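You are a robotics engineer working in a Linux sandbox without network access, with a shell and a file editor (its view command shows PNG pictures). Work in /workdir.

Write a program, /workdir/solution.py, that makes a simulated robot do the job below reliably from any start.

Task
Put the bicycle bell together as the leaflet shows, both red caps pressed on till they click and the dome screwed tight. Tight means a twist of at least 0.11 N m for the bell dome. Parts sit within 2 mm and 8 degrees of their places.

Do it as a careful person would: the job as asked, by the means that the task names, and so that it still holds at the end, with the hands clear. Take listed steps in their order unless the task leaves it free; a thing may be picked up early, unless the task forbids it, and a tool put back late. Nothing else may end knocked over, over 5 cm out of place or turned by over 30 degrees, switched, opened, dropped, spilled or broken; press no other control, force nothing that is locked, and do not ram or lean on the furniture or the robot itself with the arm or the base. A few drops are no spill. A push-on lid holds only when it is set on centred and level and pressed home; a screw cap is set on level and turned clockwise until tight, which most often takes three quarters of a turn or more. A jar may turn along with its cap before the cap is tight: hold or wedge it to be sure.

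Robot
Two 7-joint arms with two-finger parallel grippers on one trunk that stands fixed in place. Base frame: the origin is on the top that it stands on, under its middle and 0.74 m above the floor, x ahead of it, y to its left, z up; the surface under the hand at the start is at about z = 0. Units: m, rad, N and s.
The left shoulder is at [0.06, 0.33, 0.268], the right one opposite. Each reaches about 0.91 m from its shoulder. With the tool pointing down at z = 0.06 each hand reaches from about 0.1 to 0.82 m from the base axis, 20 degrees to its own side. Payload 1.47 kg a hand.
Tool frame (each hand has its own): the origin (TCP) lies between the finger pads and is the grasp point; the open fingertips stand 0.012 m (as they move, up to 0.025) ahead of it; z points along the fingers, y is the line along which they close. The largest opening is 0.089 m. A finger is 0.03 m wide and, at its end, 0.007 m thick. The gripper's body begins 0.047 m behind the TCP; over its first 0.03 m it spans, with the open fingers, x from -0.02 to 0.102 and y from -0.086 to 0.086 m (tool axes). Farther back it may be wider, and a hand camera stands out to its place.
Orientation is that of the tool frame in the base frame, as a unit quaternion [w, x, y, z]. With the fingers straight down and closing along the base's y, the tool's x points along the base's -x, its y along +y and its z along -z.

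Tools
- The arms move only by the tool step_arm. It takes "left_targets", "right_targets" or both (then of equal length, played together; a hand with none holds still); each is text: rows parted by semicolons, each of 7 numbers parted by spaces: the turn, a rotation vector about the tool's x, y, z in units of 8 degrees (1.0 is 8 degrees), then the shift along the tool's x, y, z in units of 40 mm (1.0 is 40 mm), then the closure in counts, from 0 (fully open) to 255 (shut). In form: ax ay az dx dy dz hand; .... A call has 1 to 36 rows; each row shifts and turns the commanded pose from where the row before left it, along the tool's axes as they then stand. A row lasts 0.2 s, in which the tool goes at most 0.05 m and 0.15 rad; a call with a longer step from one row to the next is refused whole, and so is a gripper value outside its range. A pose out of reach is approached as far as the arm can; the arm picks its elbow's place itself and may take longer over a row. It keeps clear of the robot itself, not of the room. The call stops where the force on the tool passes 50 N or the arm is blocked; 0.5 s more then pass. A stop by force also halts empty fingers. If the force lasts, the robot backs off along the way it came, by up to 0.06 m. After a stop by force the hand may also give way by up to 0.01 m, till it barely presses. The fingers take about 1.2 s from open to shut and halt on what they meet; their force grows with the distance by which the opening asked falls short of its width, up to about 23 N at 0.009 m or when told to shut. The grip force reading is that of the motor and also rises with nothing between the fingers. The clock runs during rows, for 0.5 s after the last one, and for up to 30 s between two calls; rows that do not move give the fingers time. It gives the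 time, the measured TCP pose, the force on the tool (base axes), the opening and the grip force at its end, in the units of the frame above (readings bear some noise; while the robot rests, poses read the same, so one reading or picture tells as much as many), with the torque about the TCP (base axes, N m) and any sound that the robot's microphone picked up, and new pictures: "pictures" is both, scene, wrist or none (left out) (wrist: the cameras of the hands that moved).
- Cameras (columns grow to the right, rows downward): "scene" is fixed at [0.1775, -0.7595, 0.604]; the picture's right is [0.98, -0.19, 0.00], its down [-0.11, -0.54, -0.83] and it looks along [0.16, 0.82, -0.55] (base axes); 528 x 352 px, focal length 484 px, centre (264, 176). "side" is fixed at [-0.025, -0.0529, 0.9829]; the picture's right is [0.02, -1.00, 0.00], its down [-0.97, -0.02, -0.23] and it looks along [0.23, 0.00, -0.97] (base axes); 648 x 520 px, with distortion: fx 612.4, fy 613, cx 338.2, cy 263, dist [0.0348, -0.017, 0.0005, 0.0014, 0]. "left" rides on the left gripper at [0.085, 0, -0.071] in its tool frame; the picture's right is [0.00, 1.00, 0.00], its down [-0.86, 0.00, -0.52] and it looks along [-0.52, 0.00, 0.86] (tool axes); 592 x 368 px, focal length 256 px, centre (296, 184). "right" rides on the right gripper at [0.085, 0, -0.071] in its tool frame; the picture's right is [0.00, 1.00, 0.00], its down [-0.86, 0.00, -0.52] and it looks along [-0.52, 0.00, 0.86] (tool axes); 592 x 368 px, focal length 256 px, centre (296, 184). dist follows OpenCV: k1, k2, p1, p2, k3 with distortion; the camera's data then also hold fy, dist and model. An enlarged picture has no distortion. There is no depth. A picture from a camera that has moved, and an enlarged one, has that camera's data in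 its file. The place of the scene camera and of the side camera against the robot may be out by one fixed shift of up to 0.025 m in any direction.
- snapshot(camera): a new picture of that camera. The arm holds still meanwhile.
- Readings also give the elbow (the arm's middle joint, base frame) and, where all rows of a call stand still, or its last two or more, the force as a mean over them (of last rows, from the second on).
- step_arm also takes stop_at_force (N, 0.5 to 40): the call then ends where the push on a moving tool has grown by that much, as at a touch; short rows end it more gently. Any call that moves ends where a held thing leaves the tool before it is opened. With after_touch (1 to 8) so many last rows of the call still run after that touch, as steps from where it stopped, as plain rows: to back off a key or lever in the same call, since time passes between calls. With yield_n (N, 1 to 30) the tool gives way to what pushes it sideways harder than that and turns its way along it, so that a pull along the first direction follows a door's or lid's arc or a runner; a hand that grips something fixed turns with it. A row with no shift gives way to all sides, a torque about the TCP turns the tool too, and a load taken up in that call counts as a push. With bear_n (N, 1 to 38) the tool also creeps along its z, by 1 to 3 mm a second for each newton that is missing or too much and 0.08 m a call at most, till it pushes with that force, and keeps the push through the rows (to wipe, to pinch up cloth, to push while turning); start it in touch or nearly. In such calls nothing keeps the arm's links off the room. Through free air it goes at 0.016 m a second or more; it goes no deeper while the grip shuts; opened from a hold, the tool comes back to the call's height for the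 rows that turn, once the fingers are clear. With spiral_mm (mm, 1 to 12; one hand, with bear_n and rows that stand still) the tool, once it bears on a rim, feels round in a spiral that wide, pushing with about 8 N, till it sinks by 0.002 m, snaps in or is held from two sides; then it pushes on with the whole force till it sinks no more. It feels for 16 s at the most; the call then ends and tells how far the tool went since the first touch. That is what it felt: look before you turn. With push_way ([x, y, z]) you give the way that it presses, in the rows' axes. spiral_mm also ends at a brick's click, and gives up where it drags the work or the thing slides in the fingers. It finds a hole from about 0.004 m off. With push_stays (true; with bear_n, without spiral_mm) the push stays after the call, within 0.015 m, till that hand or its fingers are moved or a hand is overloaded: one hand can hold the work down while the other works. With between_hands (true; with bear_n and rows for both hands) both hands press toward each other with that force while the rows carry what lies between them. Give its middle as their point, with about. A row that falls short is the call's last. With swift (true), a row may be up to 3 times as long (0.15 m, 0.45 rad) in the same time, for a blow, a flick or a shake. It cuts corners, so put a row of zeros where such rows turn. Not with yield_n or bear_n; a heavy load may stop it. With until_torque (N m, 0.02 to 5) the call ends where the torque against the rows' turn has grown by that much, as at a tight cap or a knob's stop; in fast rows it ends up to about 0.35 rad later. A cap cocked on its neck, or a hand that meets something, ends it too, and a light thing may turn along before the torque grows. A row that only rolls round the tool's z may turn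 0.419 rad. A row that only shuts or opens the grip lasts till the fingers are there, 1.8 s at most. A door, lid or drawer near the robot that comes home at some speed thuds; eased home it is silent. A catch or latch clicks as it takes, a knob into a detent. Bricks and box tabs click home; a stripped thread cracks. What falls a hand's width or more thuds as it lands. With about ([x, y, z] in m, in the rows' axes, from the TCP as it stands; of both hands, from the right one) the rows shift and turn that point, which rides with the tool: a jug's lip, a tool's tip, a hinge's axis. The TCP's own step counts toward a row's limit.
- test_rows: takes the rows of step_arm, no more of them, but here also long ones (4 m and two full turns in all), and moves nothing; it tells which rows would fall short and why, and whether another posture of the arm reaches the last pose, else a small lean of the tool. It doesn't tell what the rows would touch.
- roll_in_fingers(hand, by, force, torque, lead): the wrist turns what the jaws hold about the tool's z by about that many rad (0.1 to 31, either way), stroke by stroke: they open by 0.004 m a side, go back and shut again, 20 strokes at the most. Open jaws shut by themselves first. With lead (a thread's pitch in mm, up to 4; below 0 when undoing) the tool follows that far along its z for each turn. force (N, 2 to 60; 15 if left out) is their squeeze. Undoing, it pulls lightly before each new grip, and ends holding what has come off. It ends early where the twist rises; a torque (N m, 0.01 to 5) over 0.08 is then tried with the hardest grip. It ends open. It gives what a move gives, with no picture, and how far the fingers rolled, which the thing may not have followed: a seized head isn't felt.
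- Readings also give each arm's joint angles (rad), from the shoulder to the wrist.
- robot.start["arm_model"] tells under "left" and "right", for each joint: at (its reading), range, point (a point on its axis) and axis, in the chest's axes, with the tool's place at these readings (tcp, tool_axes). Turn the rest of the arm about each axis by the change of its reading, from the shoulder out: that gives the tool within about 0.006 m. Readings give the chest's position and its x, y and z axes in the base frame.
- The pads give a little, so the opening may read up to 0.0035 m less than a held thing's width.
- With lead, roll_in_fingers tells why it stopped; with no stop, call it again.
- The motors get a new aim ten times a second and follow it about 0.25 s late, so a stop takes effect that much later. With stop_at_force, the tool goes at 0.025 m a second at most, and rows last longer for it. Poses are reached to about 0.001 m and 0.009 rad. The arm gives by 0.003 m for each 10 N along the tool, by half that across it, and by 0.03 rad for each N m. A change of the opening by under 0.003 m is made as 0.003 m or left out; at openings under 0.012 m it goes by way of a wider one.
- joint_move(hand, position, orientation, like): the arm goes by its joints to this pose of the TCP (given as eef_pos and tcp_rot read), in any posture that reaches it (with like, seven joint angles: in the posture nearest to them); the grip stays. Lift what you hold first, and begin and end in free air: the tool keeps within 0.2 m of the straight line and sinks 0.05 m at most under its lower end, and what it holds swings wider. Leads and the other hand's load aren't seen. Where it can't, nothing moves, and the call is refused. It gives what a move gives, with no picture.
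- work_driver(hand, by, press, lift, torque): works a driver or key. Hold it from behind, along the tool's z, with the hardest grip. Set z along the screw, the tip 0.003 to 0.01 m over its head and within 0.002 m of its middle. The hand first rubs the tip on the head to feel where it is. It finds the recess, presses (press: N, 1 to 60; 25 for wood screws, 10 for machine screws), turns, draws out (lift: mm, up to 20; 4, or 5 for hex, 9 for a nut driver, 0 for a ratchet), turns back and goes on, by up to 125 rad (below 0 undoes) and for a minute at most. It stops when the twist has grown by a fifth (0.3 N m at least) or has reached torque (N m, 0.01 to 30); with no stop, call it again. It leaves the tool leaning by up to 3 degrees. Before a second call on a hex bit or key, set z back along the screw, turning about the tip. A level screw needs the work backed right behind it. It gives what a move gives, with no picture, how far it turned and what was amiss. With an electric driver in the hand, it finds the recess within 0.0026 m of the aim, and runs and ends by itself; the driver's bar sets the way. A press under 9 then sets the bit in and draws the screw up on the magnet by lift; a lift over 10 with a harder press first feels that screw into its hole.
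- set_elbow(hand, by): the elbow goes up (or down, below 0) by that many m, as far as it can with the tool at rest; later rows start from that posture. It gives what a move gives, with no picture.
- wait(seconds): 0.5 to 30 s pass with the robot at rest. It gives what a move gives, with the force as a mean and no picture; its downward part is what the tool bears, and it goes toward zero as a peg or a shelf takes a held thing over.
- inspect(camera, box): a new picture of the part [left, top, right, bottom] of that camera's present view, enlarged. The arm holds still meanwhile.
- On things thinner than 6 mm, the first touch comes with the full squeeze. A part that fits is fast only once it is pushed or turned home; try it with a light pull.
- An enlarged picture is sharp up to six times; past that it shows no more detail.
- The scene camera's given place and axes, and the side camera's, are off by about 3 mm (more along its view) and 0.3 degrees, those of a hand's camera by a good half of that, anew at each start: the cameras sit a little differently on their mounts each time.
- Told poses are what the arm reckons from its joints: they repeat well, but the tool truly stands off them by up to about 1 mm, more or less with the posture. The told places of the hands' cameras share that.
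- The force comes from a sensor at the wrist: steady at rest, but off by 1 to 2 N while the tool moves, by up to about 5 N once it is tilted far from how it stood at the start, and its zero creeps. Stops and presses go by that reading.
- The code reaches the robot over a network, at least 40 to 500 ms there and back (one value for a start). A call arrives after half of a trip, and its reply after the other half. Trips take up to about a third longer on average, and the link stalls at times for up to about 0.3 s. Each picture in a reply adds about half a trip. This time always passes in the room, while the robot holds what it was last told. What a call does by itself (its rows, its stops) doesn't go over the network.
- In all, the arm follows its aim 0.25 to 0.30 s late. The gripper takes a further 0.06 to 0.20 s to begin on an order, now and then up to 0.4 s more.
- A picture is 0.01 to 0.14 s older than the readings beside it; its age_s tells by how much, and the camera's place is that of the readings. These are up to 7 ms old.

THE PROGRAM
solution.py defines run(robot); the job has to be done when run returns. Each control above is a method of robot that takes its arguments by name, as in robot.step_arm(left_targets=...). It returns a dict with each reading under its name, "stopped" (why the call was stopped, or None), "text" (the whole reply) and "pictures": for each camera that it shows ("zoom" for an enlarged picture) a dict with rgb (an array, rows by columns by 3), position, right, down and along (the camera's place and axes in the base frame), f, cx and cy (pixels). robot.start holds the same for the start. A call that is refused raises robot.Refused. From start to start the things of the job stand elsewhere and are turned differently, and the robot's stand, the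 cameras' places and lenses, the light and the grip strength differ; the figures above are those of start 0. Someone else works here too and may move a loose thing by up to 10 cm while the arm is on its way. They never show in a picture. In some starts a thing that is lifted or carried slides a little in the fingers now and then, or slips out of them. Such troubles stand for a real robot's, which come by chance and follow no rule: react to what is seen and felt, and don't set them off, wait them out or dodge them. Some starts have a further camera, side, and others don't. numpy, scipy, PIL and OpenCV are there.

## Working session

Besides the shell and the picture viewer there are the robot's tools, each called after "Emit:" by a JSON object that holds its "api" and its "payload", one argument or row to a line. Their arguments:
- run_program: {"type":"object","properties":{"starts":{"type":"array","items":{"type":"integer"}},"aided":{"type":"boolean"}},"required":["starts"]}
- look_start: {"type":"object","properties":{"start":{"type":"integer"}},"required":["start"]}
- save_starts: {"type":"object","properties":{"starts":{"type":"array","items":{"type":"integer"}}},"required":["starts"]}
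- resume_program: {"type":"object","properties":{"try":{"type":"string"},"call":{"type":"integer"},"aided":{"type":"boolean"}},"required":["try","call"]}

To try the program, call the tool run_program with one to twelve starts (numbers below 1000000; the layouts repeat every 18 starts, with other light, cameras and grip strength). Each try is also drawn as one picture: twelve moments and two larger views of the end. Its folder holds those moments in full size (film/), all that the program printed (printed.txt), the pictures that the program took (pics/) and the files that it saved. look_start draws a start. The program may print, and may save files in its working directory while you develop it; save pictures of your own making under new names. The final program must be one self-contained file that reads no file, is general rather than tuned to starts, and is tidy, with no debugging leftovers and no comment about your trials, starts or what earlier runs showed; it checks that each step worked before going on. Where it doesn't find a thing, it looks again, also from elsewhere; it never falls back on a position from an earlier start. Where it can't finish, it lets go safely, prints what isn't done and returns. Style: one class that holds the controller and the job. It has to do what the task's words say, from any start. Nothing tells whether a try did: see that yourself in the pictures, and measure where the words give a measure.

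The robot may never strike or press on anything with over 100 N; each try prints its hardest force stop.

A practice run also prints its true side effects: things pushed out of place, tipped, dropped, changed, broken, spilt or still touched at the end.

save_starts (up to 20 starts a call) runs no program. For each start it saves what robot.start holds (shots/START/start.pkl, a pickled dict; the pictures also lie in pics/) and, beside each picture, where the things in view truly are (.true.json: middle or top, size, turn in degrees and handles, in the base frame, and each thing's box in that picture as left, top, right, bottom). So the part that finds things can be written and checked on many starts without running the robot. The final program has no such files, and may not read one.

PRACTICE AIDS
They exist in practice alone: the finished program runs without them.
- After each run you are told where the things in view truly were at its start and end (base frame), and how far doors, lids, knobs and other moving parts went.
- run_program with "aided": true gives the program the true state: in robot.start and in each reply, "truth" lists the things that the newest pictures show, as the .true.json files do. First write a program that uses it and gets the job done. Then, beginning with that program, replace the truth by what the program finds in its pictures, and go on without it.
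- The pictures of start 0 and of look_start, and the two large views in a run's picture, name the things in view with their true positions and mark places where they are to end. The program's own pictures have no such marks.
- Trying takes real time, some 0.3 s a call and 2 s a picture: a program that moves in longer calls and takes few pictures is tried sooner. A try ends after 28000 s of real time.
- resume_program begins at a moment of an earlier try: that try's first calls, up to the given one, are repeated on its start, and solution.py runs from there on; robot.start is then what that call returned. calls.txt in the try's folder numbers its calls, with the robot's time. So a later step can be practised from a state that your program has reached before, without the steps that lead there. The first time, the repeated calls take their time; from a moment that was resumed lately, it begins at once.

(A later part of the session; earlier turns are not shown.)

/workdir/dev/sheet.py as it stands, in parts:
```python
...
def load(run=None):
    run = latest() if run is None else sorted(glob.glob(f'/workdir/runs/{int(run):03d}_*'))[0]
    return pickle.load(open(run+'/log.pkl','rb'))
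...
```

```bash
cd /workdir; cat runs/006_start0/printed.txt | cut -c1-220 | head -48; python3 dev/sheet.py - 0:12 3
```

```text
move right [ 0.3  -0.45  0.35] err mm [-0.2 -0.8 -0.8] deg [ 0.   -0.11  0.11] F [0.4, 0.0, 0.7] w 0.0889 t 1.7 
move left [ 0.28 -0.04  0.3 ] err mm [0.8 0.3 0.9] deg [ 0.   -0.11  0.  ] F [-0.1, -0.3, 0.3] w 0.0889 t 4.0 
move left [ 0.234 -0.058  0.13 ] err mm [-1.2 -0.5 -1. ] deg [0.11 0.   0.  ] F [-0.1, -0.1, 0.1] w 0.0889 t 5.8 
move left [ 0.294 -0.058  0.13 ] err mm [-0.6  0.   0.3] deg [-0.37  0.06 -0.18] F [0.2, -0.4, 0.3] w 0.0889 t 8.2 
move left [ 0.184 -0.058  0.13 ] err mm [ 0.9 -1.  -0.2] deg [0.11 0.34 0.34] F [-0.1, -0.1, 0.1] w 0.0889 t 10.7 
move left [ 0.234 -0.058  0.13 ] err mm [ 0.  -0.1  0.1] deg [-0.15 -0.18 -0.34] F [0.0, -0.2, 0.1] w 0.0889 t 15.5 
move left [0.2236 0.0011 0.13  ] err mm [-0.38  0.21  0.  ] deg [ 0.12 -0.4   0.3 ] F [0.0, -0.4, 0.0] w 0.0889 t 16.9 
move left [ 0.234 -0.058  0.13 ] err mm [ 0.3 -0.5  0.1] deg [0.34 0.11 0.  ] F [0.2, -0.4, -0.3] w 0.0889 t 20.2 
move left [ 0.234 -0.058  0.13 ] err mm [ 0.1 -0.8 -0.4] deg [-0.08  0.24  0.16] F [0.0, -0.3, 0.2] w 0.0889 t 23.9 
move left [ 0.234 -0.118  0.13 ] err mm [-0.1  0.5  0.9] deg [-0.24 -0.24  0.  ] F [0.1, -0.3, 0.1] w 0.0889 t 26.1 
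move left [ 0.234 -0.058  0.13 ] err mm [ 0.4  1.1 -0.7] deg [ 0.    0.23 -0.15] F [0.2, -0.2, 0.2] w 0.0889 t 29.7 
move left [ 0.294 -0.059  0.13 ] err mm [-0.09 -0.95 -0.2 ] deg [ 0.12  0.11 -0.15] F [-0.1, -0.1, -0.1] w 0.0889 t 31.1 
move left [0.234 0.002 0.13 ] err mm [-0.5  0.6  0.7] deg [-0.11 -0.16  0.02] F [0.2, -0.2, 0.0] w 0.0889 t 34.8 
move left [ 0.23  -0.058  0.2  ] err mm [-0.2 -0.2 -0.9] deg [0.   0.11 0.23] F [-0.4, -0.1, -0.2] w 0.0889 t 38.5 
move left [ 0.234 -0.058  0.16 ] err mm [-0.3  0.3  0.1] deg [ 0.11 -0.11  0.11] F [0.4, 0.1, 0.1] w 0.0889 t 39.5 
move left [ 0.294 -0.058  0.16 ] err mm [-0.1 -1.2  0.3] deg [ 0.05 -0.18 -0.47] F [-0.4, -0.2, -0.1] w 0.0889 t 41.2 
move left [ 0.234 -0.058  0.16 ] err mm [0.1 0.2 0.2] deg [-0.15 -0.18 -0.02] F [-0.3, -0.4, 0.0] w 0.0889 t 46.5 
move left [ 0.234 -0.058  0.16 ] err mm [-0.1  0.2 -0.7] deg [0.11 0.   0.34] F [-0.1, -0.2, -0.1] w 0.0889 t 49.7 
move left [ 0.234 -0.058  0.16 ] err mm [0.6 0.2 0.7] deg [-0.08  0.24  0.  ] F [0.5, -0.3, 0.1] w 0.0889 t 53.4 
move left [ 0.234 -0.058  0.16 ] err mm [0.2 0.1 0.3] deg [-0.23 -0.23 -0.03] F [0.1, 0.1, 0.3] w 0.0889 t 56.8 
move left [0.234 0.002 0.16 ] err mm [ 0.3  0.5 -1. ] deg [ 0.13  0.24 -0.03] F [-0.1, 0.0, 0.0] w 0.0889 t 60.5 
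move left [0.25 0.13 0.16] err mm [-1.470e+01 -1.274e+02 -1.000e-01] deg [-10.48  10.73  79.86] F [0.0, 0.1, 0.2] w 0.0889 t 62.9 stopped in row 3 (left hand): the arm was blocked (forearm on something outside); the comm
move left [0.3   0.122 0.065] err mm [-51.1 -93.   72.8] deg [-8.07  7.46 61.04] F [-0.2, -0.2, 0.1] w 0.0889 t 64.3 stopped in row 4 (left hand): the arm was blocked (forearm on something outside); the commanded pose is
move left [0.36  0.122 0.065] err mm [-107.6  -88.5   68. ] deg [ 0.53 -6.86 58.16] F [-0.2, -0.1, 0.1] w 0.0889 t 65.7 stopped in row 2 (left hand): the arm was blocked (forearm on something outside); the commanded pose
move left [0.24  0.122 0.065] err mm [ 12.  -87.6  67.1] deg [-7.05  6.33 56.14] F [-0.1, -0.1, 0.2] w 0.0889 t 67.0 stopped in row 2 (left hand): the arm was blocked (forearm on something outside); the commanded pose is
move left [0.3   0.122 0.065] err mm [-48.  -88.2  67.3] deg [ -9.3   -0.74 -33.4 ] F [0.3, -0.1, 0.1] w 0.0889 t 68.3 stopped in row 2 (left hand): the arm was blocked (forearm on something outside); the commanded pose 
move left [0.3   0.072 0.065] err mm [ 0.   0.1 -0.4] deg [0.08 0.24 0.16] F [0.1, -0.1, 0.1] w 0.0889 t 70.5 
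move left [0.3   0.122 0.065] err mm [ 0.   0.2 -0.2] deg [-0.15 -0.21  0.08] F [0.1, -0.4, 0.2] w 0.0889 t 73.5 
move left [0.3564 0.1015 0.065 ] err mm [-0.18  0.02  0.1 ] deg [-0.09  0.13 -0.15] F [-0.4, 0.0, -0.3] w 0.0889 t 75.0 
move left [0.3104 0.1811 0.065 ] err mm [ 26.28 -47.59   0.3 ] deg [ 8.37  3.82 45.3 ] F [0.1, -0.1, 0.3] w 0.0889 t 78.4 stopped in row 7 (left hand): the arm was blocked (forearm on something outside); the commanded po
move left [0.239 0.132 0.065] err mm [90.   1.3  0. ] deg [ -5.35   4.94 116.57] F [0.2, -0.3, 0.1] w 0.0889 t 79.9 stopped in row 3 (left hand): the arm was blocked (forearm on something outside); the commanded pose is 
move left [0.299 0.132 0.065] err mm [31.4  4.7 -1.4] deg [  9.98  -5.64 113.31] F [0.0, -0.1, 0.0] w 0.0889 t 82.1 stopped in row 2 (left hand): the arm was blocked (forearm on something outside); the commanded pose is 
move left [0.179 0.132 0.065] err mm [73.7  5.  -2.7] deg [-1.67  1.31 55.28] F [0.0, -0.4, 0.0] w 0.0889 t 85.6 stopped in row 10 (left hand): the arm was blocked (forearm on something outside); the commanded pose is no
move left [0.239 0.132 0.065] err mm [ 0.4 -0.1  0.4] deg [-0.08  0.08  0.16] F [-0.1, -0.3, -0.1] w 0.0889 t 87.6 
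move left [0.239 0.082 0.065] err mm [ 0.1 -1.1  0.5] deg [0.08 0.08 0.  ] F [0.3, -0.5, 0.3] w 0.0889 t 89.0 
move left [0.192 0.138 0.065] err mm [ 8.2 -9.3 -0.5] deg [-0.23 -0.23 16.44] F [0.1, -0.4, 0.1] w 0.0889 t 92.9 stopped in row 13 (left hand): the arm was blocked (forearm on something outside); the commanded pose is no
move left [0.252 0.138 0.065] err mm [ 0.6 -0.4  0.7] deg [-0.44  0.06  0.17] F [0.1, 0.0, 0.0] w 0.0889 t 94.7 
move left [0.132 0.138 0.065] err mm [74.7 -0.3 -1.4] deg [0.92 8.83 0.  ] F [0.0, -0.2, 0.3] w 0.0889 t 96.5 stopped in row 3 (left hand): the arm was blocked (forearm on something outside); the commanded pose is now th
move left [0.192 0.138 0.065] err mm [12.7 -1.5 -1. ] deg [ -5.72   7.15 -86.62] F [0.0, -0.2, 0.1] w 0.0889 t 97.9 stopped in row 3 (left hand): the arm was blocked (forearm on something outside); the commanded pose is 
move left [0.192 0.088 0.065] err mm [ 0.6 -0.5  0.6] deg [-0.   -0.16  0.16] F [0.3, 0.2, -0.1] w 0.0889 t 101.5 
move left [0.192 0.138 0.065] err mm [-0.4 -2.5 -1.4] deg [ 0.02  0.11 -3.9 ] F [0.2, -0.5, 0.1] w 0.0889 t 104.7 stopped in row 10 (left hand): the arm was blocked (forearm on something outside); the commanded pose is n
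move left [0.2484 0.1175 0.065 ] err mm [-0.28  0.62  0.3 ] deg [-0.06 -0.34 -0.04] F [-0.1, -0.3, 0.3] w 0.0889 t 106.9 
move left [0.2  0.13 0.2 ] err mm [  36.9   -9.1 -102.2] deg [-0.08 -0.25 52.55] F [0.1, 0.0, -0.1] w 0.0889 t 109.5 stopped in row 4 (left hand): the arm was blocked (forearm on something outside); the commanded pose is
move left [ 0.2  -0.18  0.2 ] err mm [1.1 0.5 0.7] deg [0.   0.16 0.16] F [0.1, -0.2, 0.0] w 0.0889 t 112.6 
move left [ 0.2   -0.179  0.065] err mm [ 0.7 -0.5  0.2] deg [-0.08 -0.24 -0.16] F [0.2, -0.3, 0.5] w 0.0889 t 114.2 
move left [ 0.2   -0.119  0.065] err mm [-0.8 -0.9 -0.4] deg [-0.03  0.22 -0.19] F [-0.1, -0.5, 0.2] w 0.0889 t 116.6 
move left [ 0.2   -0.239  0.065] err mm [ 0.9  0.1 -1.5] deg [ 0.08 -0.08  0.16] F [-0.1, 0.0, 0.1] w 0.0889 t 118.3 
move left [ 0.2   -0.179  0.065] err mm [0.2 0.6 0.9] deg [0.   0.   0.02] F [0.3, -0.5, 0.3] w 0.0889 t 121.5 
47
```

View /workdir/runs/006_start0/film.png

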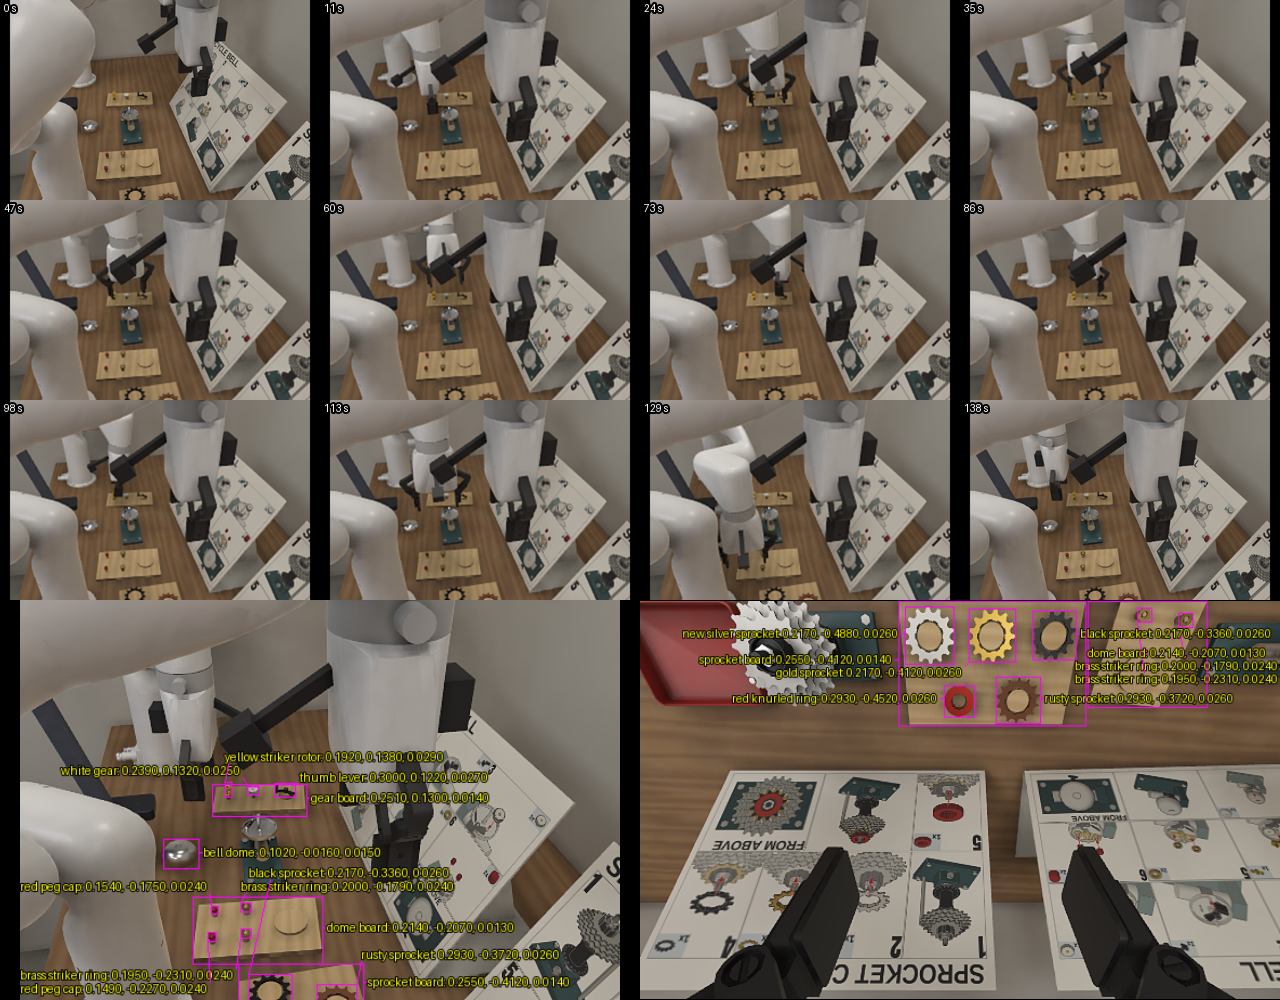

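View /workdir/v/a.png

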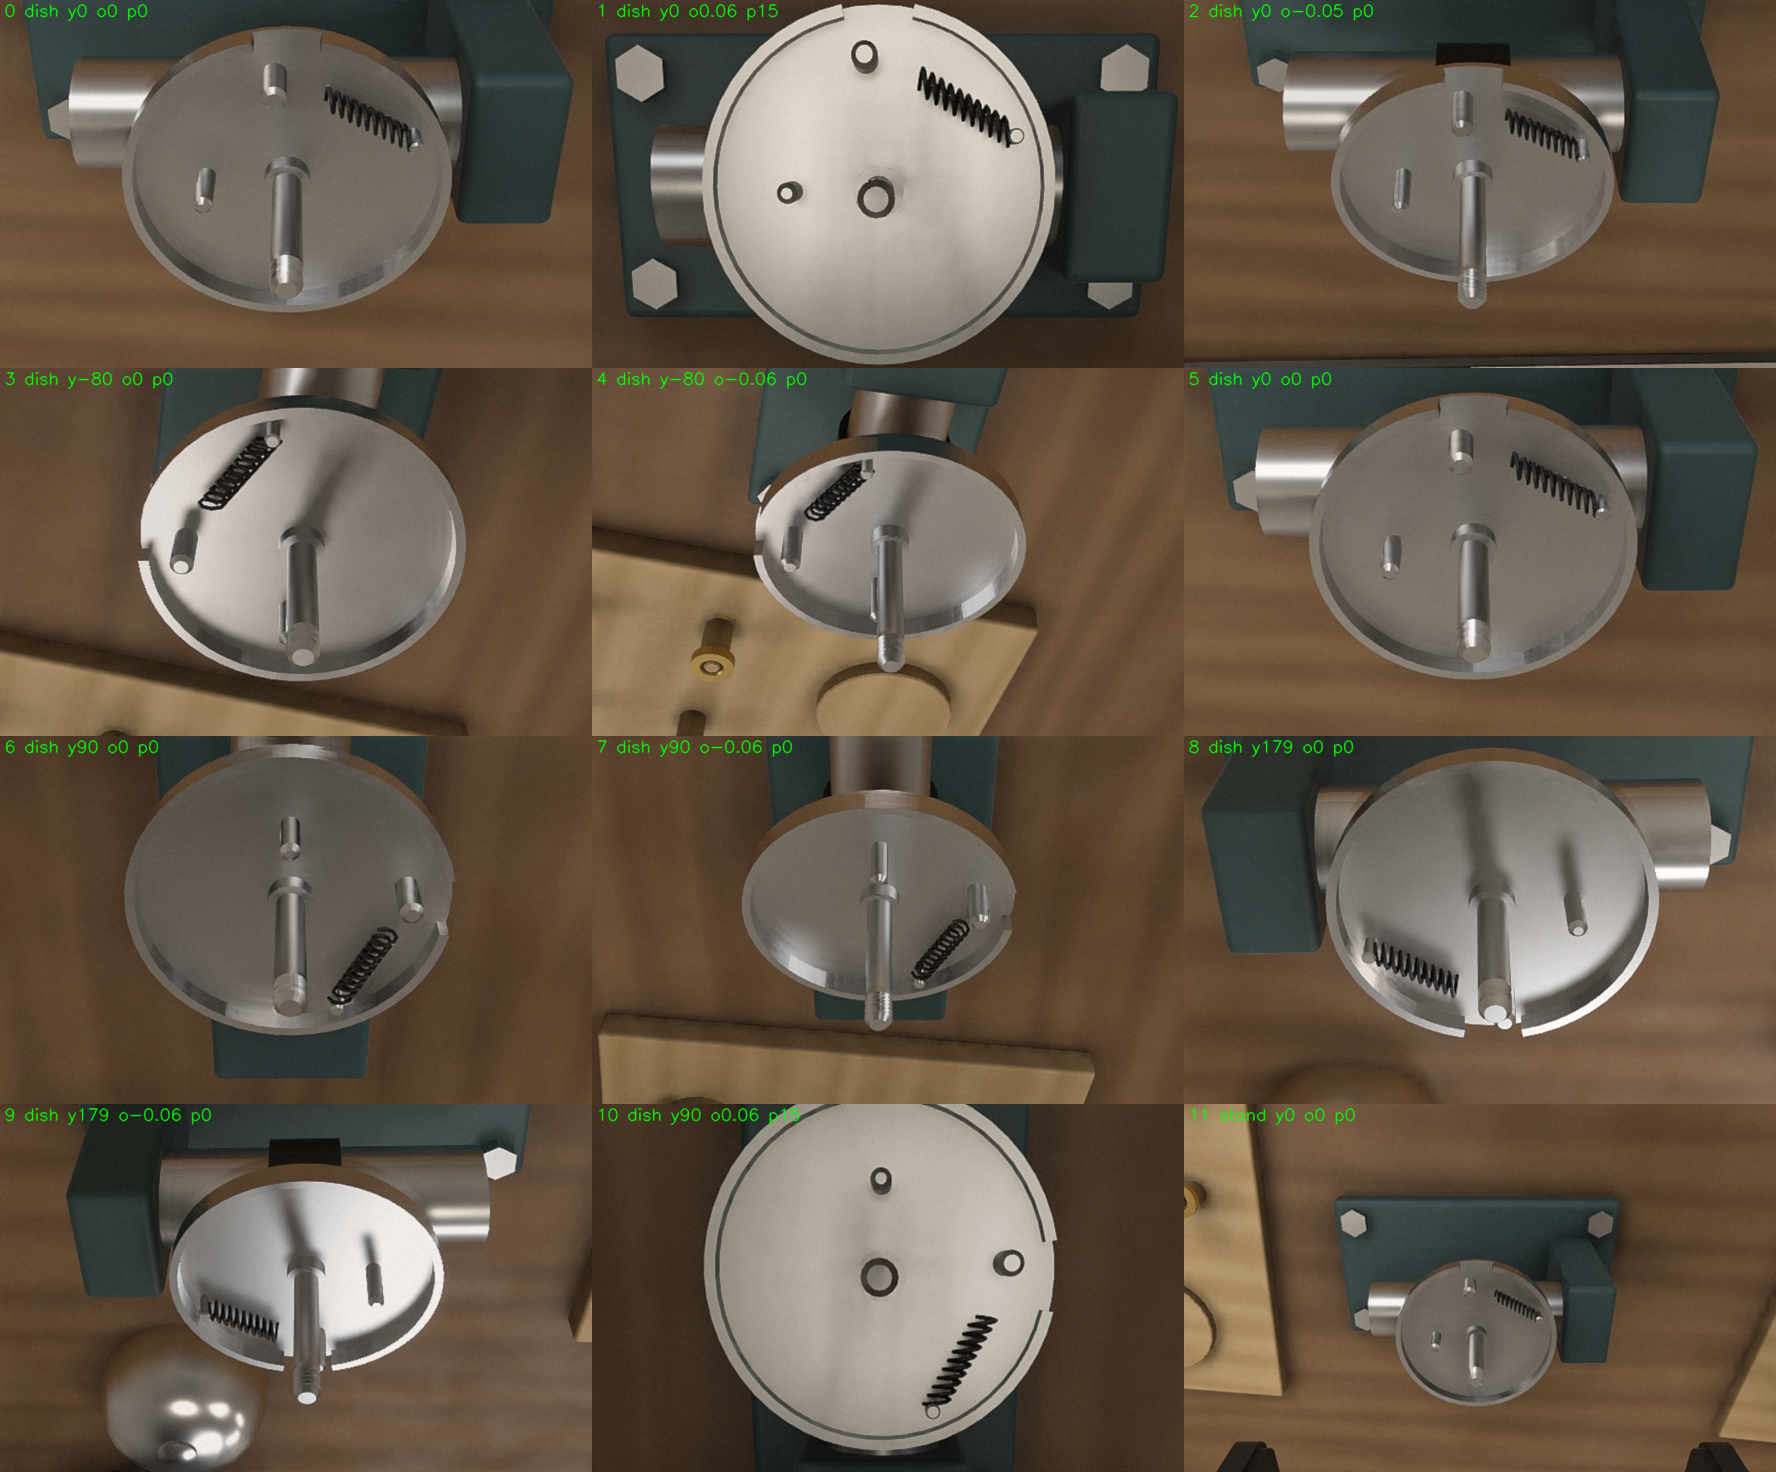

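```bash
cd /workdir/dev; cat > kin.py <<'EOF'
import numpy as np,pickle
from scipy.spatial.transform import Rotation as Rot
S=pickle.load(open('/workdir/shots/0/start.pkl','rb'))
def fk(h,q,S=S):
    m=S['arm_model'][h];R=np.eye(3);t=np.array(S['chest position'],float);P=[];A=[]
    for i in range(7):
        p=np.array(m['point'][i]);a=np.array(m['axis'][i]);a=a/np.linalg.norm(a)
        P.append(R@p+t);A.append(R@a)
        Ri=Rot.from_rotvec(a*(q[i]-m['at'][i])).as_matrix()
        t=t+R@(p-Ri@p);R=R@Ri
    return R@np.array(m['tcp'])+t,R@np.array(m['tool_axes']).T,np.array(P),np.array(A)
EOF
python3 -c "
from sheet import *;from kin import *
L=load(6)
np.set_printoptions(precision=3,suppress=True,linewidth=200)
for i,d in enumerate(L):
    p,R,P,A=fk('left',d['left_q'])
    print(i,d['name'],np.array(d['left_q']),'elbow',P[3],'wrist',P[5],'err',(p-d['left_p'])*1e3)
"; python3 sheet.py - 11:26 3
```

```text
0 dish y0 o0 p0 [ 0.871 -0.005  0.281  2.354  0.     0.792 -1.99 ] elbow [0.08  0.283 0.561] wrist [0.202 0.011 0.376] err [ 0.387 -0.168  0.432]
1 dish y0 o0.06 p15 [ 0.742  0.182  0.201  2.107  0.213  1.019 -2.33 ] elbow [0.129 0.252 0.547] wrist [ 0.307 -0.001  0.381] err [-0.643 -0.128 -0.481]
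2 dish y0 o-0.05 p0 [ 0.906 -0.059  0.351  2.41   0.035  0.791 -1.906] elbow [0.065 0.294 0.564] wrist [0.161 0.012 0.377] err [ 0.014 -0.013 -0.099]
3 dish y-80 o0 p0 [ 2.766 -0.648 -1.517  2.302 -0.778  1.033 -2.817] elbow [0.242 0.345 0.504] wrist [0.246 0.018 0.377] err [ 0.361 -0.512  0.581]
4 dish y-80 o-0.06 p0 [ 2.456 -0.705 -1.283  2.498 -0.805  1.054 -2.801] elbow [0.23  0.404 0.501] wrist [0.234 0.076 0.377] err [-0.499  0.432 -0.238]
5 dish y0 o0 p0 [ 2.733 -0.253 -1.56   2.335 -0.34   0.845 -1.735] elbow [0.148 0.311 0.552] wrist [0.223 0.015 0.378] err [0.122 0.169 0.254]
6 dish y90 o0 p0 [ 2.482 -0.012 -1.333  2.349 -0.009  0.796 -0.414] elbow [0.084 0.284 0.561] wrist [0.205 0.011 0.377] err [ 0.038 -0.485  0.554]
7 dish y90 o-0.06 p0 [ 2.26   0.333 -1.112  2.138  0.386  0.885 -0.651] elbow [0.021 0.209 0.538] wrist [ 0.187 -0.056  0.378] err [-0.185  0.111  0.222]
8 dish y179 o0 p0 [ 2.686  0.494 -1.604  2.32   0.628  0.946  0.654] elbow [-0.04   0.222  0.527] wrist [ 0.176 -0.009  0.376] err [0.349 0.425 0.045]
9 dish y179 o-0.06 p0 [ 2.382  0.499 -1.436  2.208  0.618  0.962  0.557] elbow [-0.01   0.191  0.522] wrist [ 0.231 -0.019  0.377] err [-0.168 -0.145  0.467]
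10 dish y90 o0.06 p15 [ 3.063  0.674 -2.023  2.663  1.061  0.871 -1.311] elbow [-0.101  0.27   0.511] wrist [0.159 0.086 0.364] err [0.168 0.206 0.073]
11 stand y0 o0 p0 [ 2.782  0.496 -1.726  2.285  0.579  1.023 -2.435] elbow [-0.046  0.235  0.53 ] wrist [ 0.175 -0.009  0.407] err [-0.003  0.081 -0.072]
12 stand y0 o0.06 p15 [ 2.08   0.396 -1.262  2.032  0.595  1.248 -2.611] elbow [0.041 0.194 0.532] wrist [ 0.294 -0.02   0.416] err [0.331 0.653 0.191]
13 stand y-80 o0 p0 [-0.559  0.353  1.768  2.302 -0.429  0.951 -3.058] elbow [0.165 0.335 0.547] wrist [0.227 0.019 0.407] err [-0.216 -0.514  0.491]
14 stand y0 o0 p0 [-0.702  0.194  1.881  2.311 -0.236  0.906 -1.805] elbow [0.123 0.318 0.559] wrist [0.216 0.016 0.406] err [-0.352 -0.005  0.075]
15 stand y90 o0 p0 [-0.92   0.126  2.082  2.314 -0.136  0.894 -0.319] elbow [0.103 0.311 0.562] wrist [0.212 0.015 0.408] err [0.239 0.462 0.145]
16 stand y179 o0 p0 [-1.052  0.105  2.215  2.32  -0.112  0.885  1.218] elbow [0.096 0.309 0.563] wrist [0.208 0.015 0.407] err [-0.491  0.488 -0.347]
17 stand y90 o0.06 p15 [-1.119  0.686  2.115  2.665 -0.679  0.744 -0.042] elbow [0.172 0.458 0.512] wrist [0.232 0.139 0.378] err [0.369 0.05  0.353]
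18 lever y0 o0 p0 [-1.042  0.78   1.974  2.644 -0.787  0.88  -0.532] elbow [0.198 0.471 0.491] wrist [0.256 0.147 0.367] err [-0.24   0.402 -0.138]
19 lever y0 o0.06 p15 [-1.031  0.782  1.951  2.639 -0.799  0.895 -0.592] elbow [0.201 0.47  0.49 ] wrist [0.26  0.148 0.364] err [-0.509  0.279 -0.396]
20 lever y0 o-0.06 p0 [-1.03   0.785  1.951  2.639 -0.808  0.901 -0.613] elbow [0.201 0.471 0.489] wrist [0.26  0.148 0.364] err [0.628 0.262 0.232]
21 lever y90 o0 p0 [-1.03   0.785  1.953  2.641 -0.81   0.897 -0.606] elbow [0.201 0.471 0.489] wrist [0.259 0.148 0.364] err [-0.135 -0.028  0.31 ]
22 lever y90 o-0.05 p0 [-0.904  0.478  1.655  2.613 -0.757  0.73  -0.192] elbow [0.182 0.4   0.53 ] wrist [0.286 0.146 0.312] err [-0.564 -0.143  0.179]
23 lever y160 o0 p0 [-1.36   0.391  1.976  2.752 -0.625  0.642  0.819] elbow [0.126 0.41  0.547] wrist [0.27  0.193 0.312] err [ 0.498 -0.268  0.39 ]
24 lever y160 o-0.06 p0 [-0.944  0.19   1.566  2.578 -0.344  0.592  0.559] elbow [0.135 0.344 0.556] wrist [0.31  0.162 0.312] err [-0.445  0.028  0.06 ]
25 lever y80 o0.06 p15 [-1.386  0.422  1.843  2.747 -0.682  0.532  0.112] elbow [0.129 0.426 0.541] wrist [0.291 0.226 0.302] err [ 0.139 -0.155  0.4  ]
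26 gear y0 o0 p0 [-1.381  0.461  1.841  2.756 -0.73   0.564  0.003] elbow [0.132 0.436 0.537] wrist [0.289 0.227 0.303] err [0.125 0.597 0.044]
27 gear y0 o0.06 p15 [-1.398  0.428  1.862  2.756 -0.691  0.555 -0.079] elbow [0.128 0.428 0.541] wrist [0.288 0.225 0.303] err [ 0.061 -0.143  0.391]
28 gear y0 o-0.06 p0 [-1.63   0.489  2.243  2.918 -0.62   0.618 -0.981] elbow [0.094 0.441 0.542] wrist [0.227 0.216 0.307] err [ 0.223 -0.466  0.437]
29 gear y90 o0 p0 [-1.71   0.456  2.424  2.927 -0.51   0.632 -0.379] elbow [0.081 0.427 0.549] wrist [0.211 0.203 0.312] err [-0.022 -0.087  0.262]
30 gear y90 o-0.05 p0 [-1.508  0.284  2.389  2.805 -0.36   0.578 -0.365] elbow [0.099 0.373 0.56 ] wrist [0.212 0.152 0.313] err [ 0.201 -0.043  0.177]
31 rotor y0 o0 p0 [-1.66   0.552  2.47   3.    -0.562  0.661 -1.508] elbow [0.082 0.451 0.539] wrist [0.182 0.204 0.311] err [ 0.448 -0.645  0.472]
32 rotor y0 o0.06 p15 [-1.391  0.44   1.983  2.756 -0.321  0.81  -2.217] elbow [0.126 0.425 0.542] wrist [0.272 0.2   0.316] err [-0.28  -0.316  0.436]
33 rotor y0 o-0.06 p0 [-1.576  0.522  2.288  2.922 -0.424  0.752 -1.998] elbow [0.099 0.446 0.539] wrist [0.213 0.203 0.314] err [-0.074  0.077  0.212]
34 rotor y90 o0 p0 [-1.585  0.525  2.309  2.93  -0.426  0.744 -1.93 ] elbow [0.097 0.447 0.539] wrist [0.21  0.203 0.314] err [-0.015 -0.188  0.138]
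35 rotor y90 o-0.05 p0 [-1.62   0.375  2.613  2.909 -0.344  0.585 -0.255] elbow [0.083 0.396 0.557] wrist [0.173 0.161 0.313] err [ 0.186 -0.482  0.602]
36 rotor y160 o0 p0 [-1.775  0.564  2.613  3.039 -0.457  0.654  0.862] elbow [0.062 0.451 0.54 ] wrist [0.17  0.208 0.311] err [-0.046 -0.135  0.297]
37 rotor y160 o-0.06 p0 [-1.723  0.368  2.48   2.883 -0.415  0.59   0.792] elbow [0.082 0.401 0.557] wrist [0.216 0.187 0.312] err [ 0.508 -0.223  0.337]
38 ring y90 o0 p0 [-1.386 -0.464  2.658  1.988  0.304  0.757 -0.48 ] elbow [0.052 0.156 0.509] wrist [ 0.165 -0.112  0.312] err [ 0.247 -0.513  0.551]
39 ring y90 o0.06 p15 [-1.412 -0.201  2.709  2.435  0.531  0.309 -0.749] elbow [0.065 0.223 0.546] wrist [ 0.149 -0.002  0.289] err [-0.257  0.08   0.298]
40 ring y90 o-0.06 p0 [-1.386 -0.649  2.634  1.716  0.389  0.88  -0.485] elbow [0.046 0.115 0.474] wrist [ 0.165 -0.172  0.311] err [0.336 0.414 0.346]
41 ring y170 o0 p0 [-1.086 -0.579  2.32   1.97   0.571  0.838  0.742] elbow [0.005 0.144 0.494] wrist [ 0.153 -0.119  0.313] err [-1.    -0.949  0.854]
42 cap y90 o0 p0 [-1.203 -0.447  2.562  2.046  0.351  0.745 -0.424] elbow [0.027 0.165 0.513] wrist [ 0.122 -0.106  0.311] err [ 1.113 -0.072  0.425]
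43 cap y90 o0.06 p15 [-1.169 -0.162  2.571  2.503  0.494  0.274 -0.614] elbow [0.05  0.235 0.55 ] wrist [0.111 0.009 0.288] err [0.261 0.124 0.302]
44 cap y90 o-0.06 p0 [-1.272 -0.616  2.604  1.778  0.403  0.86  -0.426] elbow [0.025 0.125 0.481] wrist [ 0.123 -0.166  0.312] err [-0.334 -0.51   0.251]
45 cap y170 o0 p0 [-0.976 -0.536  2.311  2.037  0.553  0.803  0.831] elbow [-0.009  0.159  0.502] wrist [ 0.113 -0.11   0.312] err [-0.154  0.002 -0.317]
46 dome y170 o-0.05 p0 [-0.81   0.443  2.169  2.491 -0.445  0.969  1.501] elbow [0.16  0.372 0.546] wrist [0.16  0.049 0.407] err [-0.166  0.409 -0.011]
47
```

View /workdir/v/a.png

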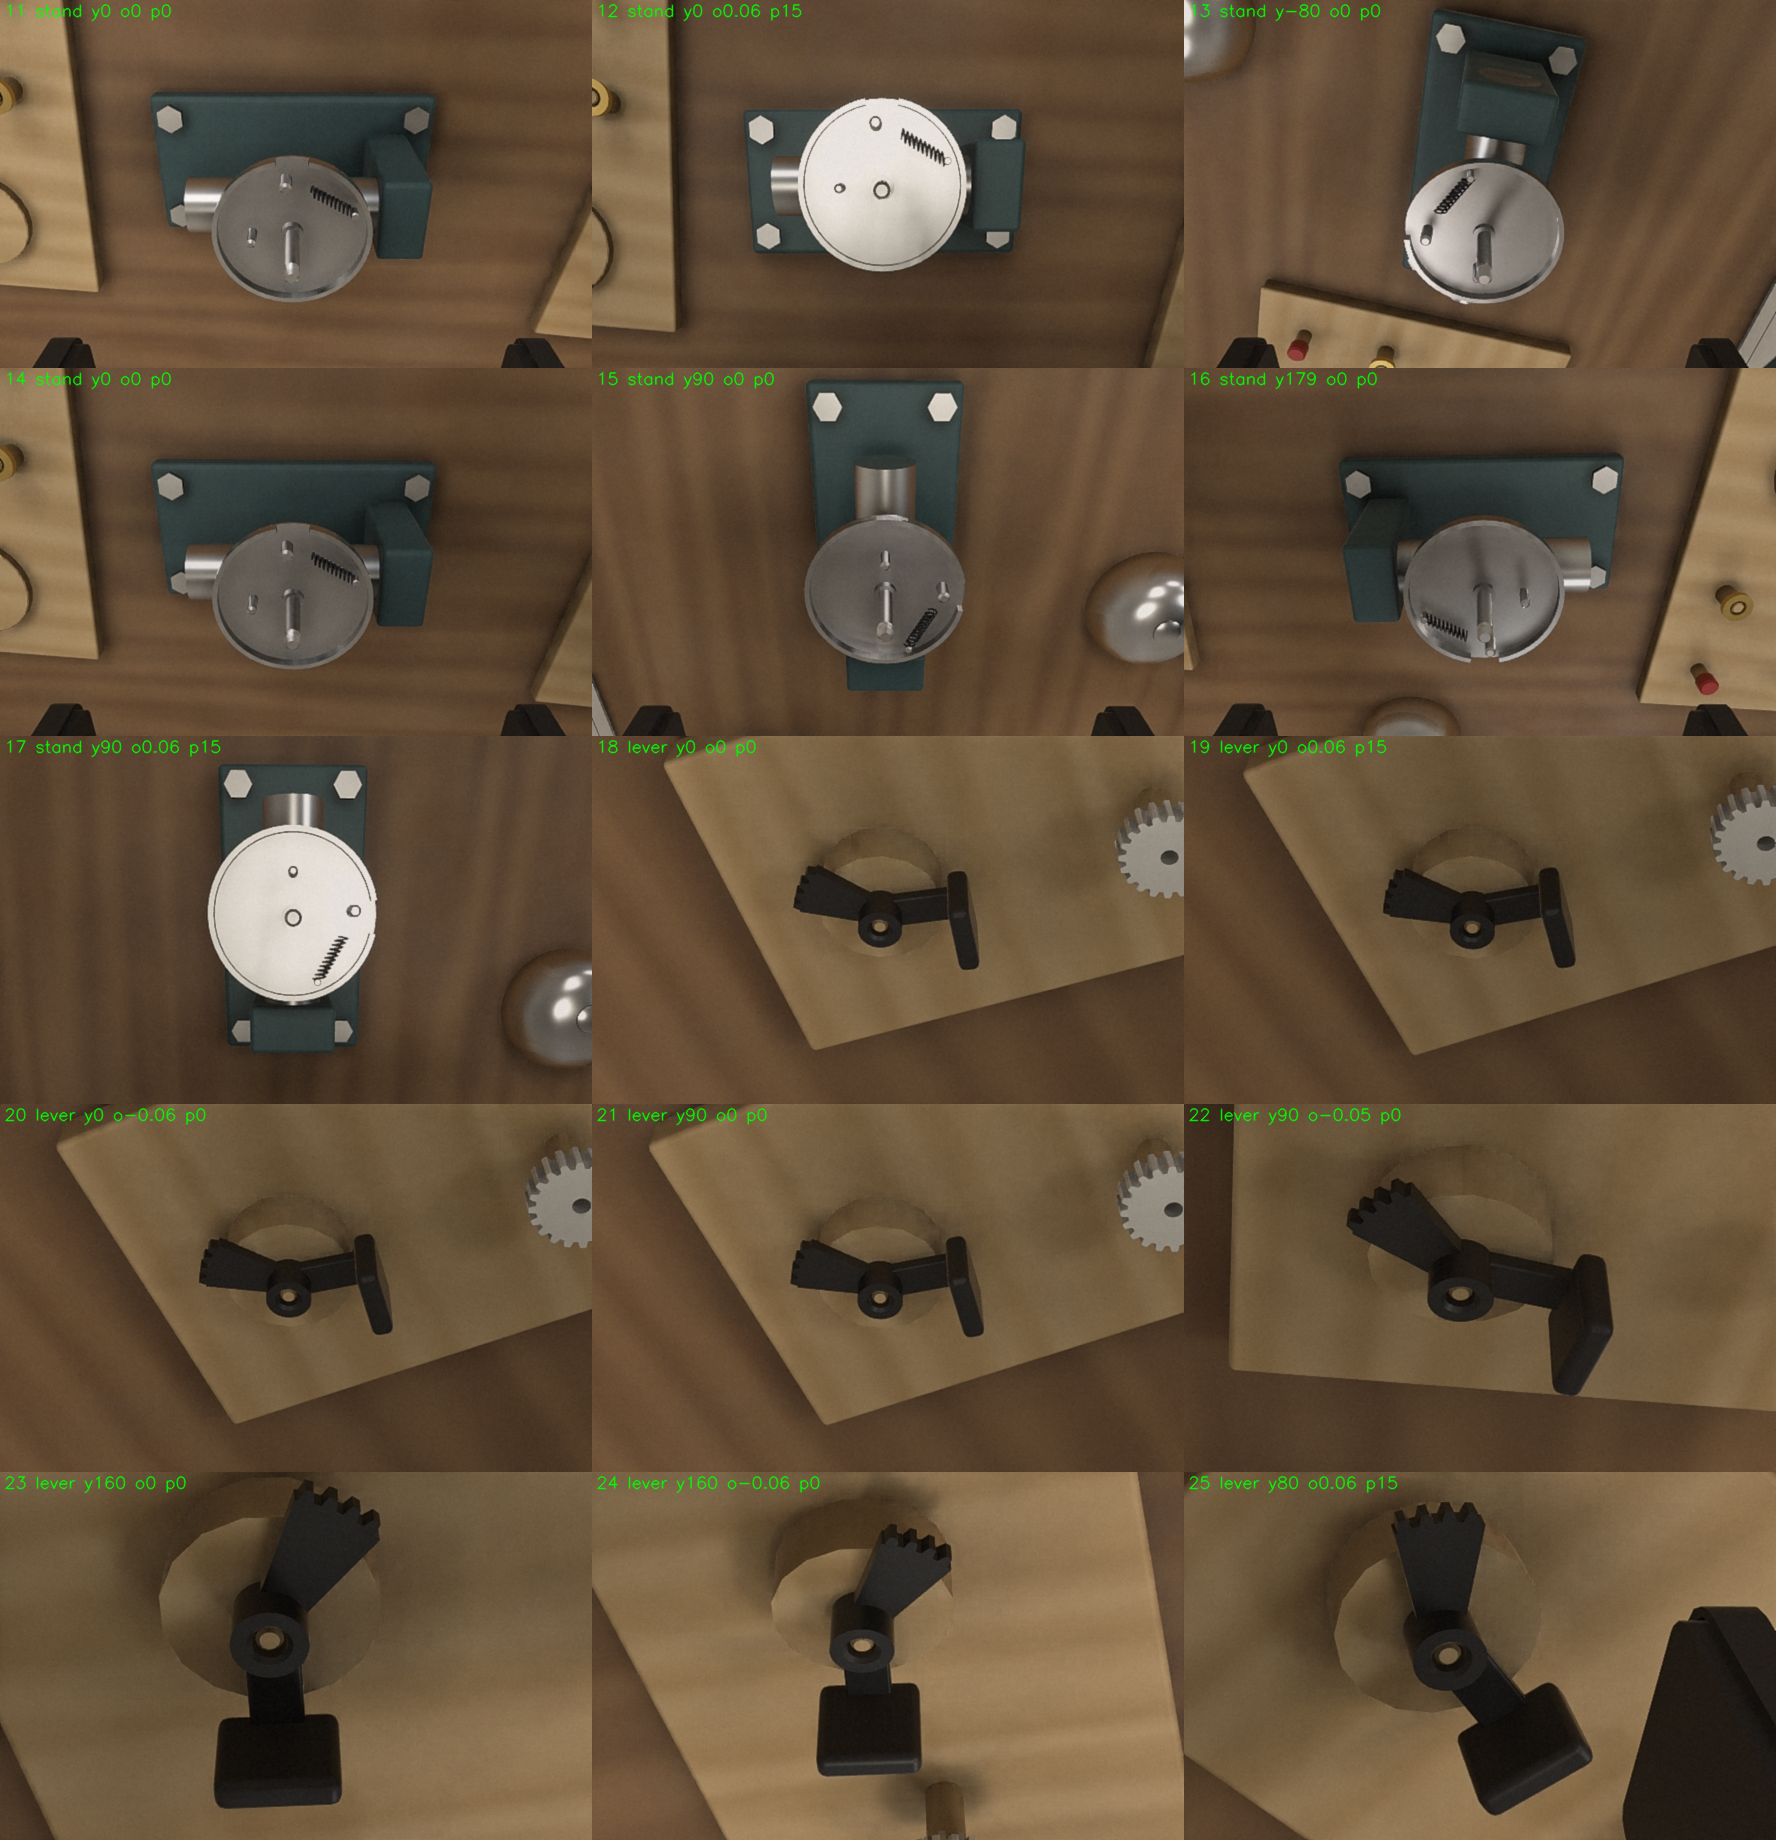

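```bash
cd /workdir/dev; python3 sheet.py - 28,29,30,31,32,33,35,36,37,38,39,40,42,44,46 3
```

```text
47
```

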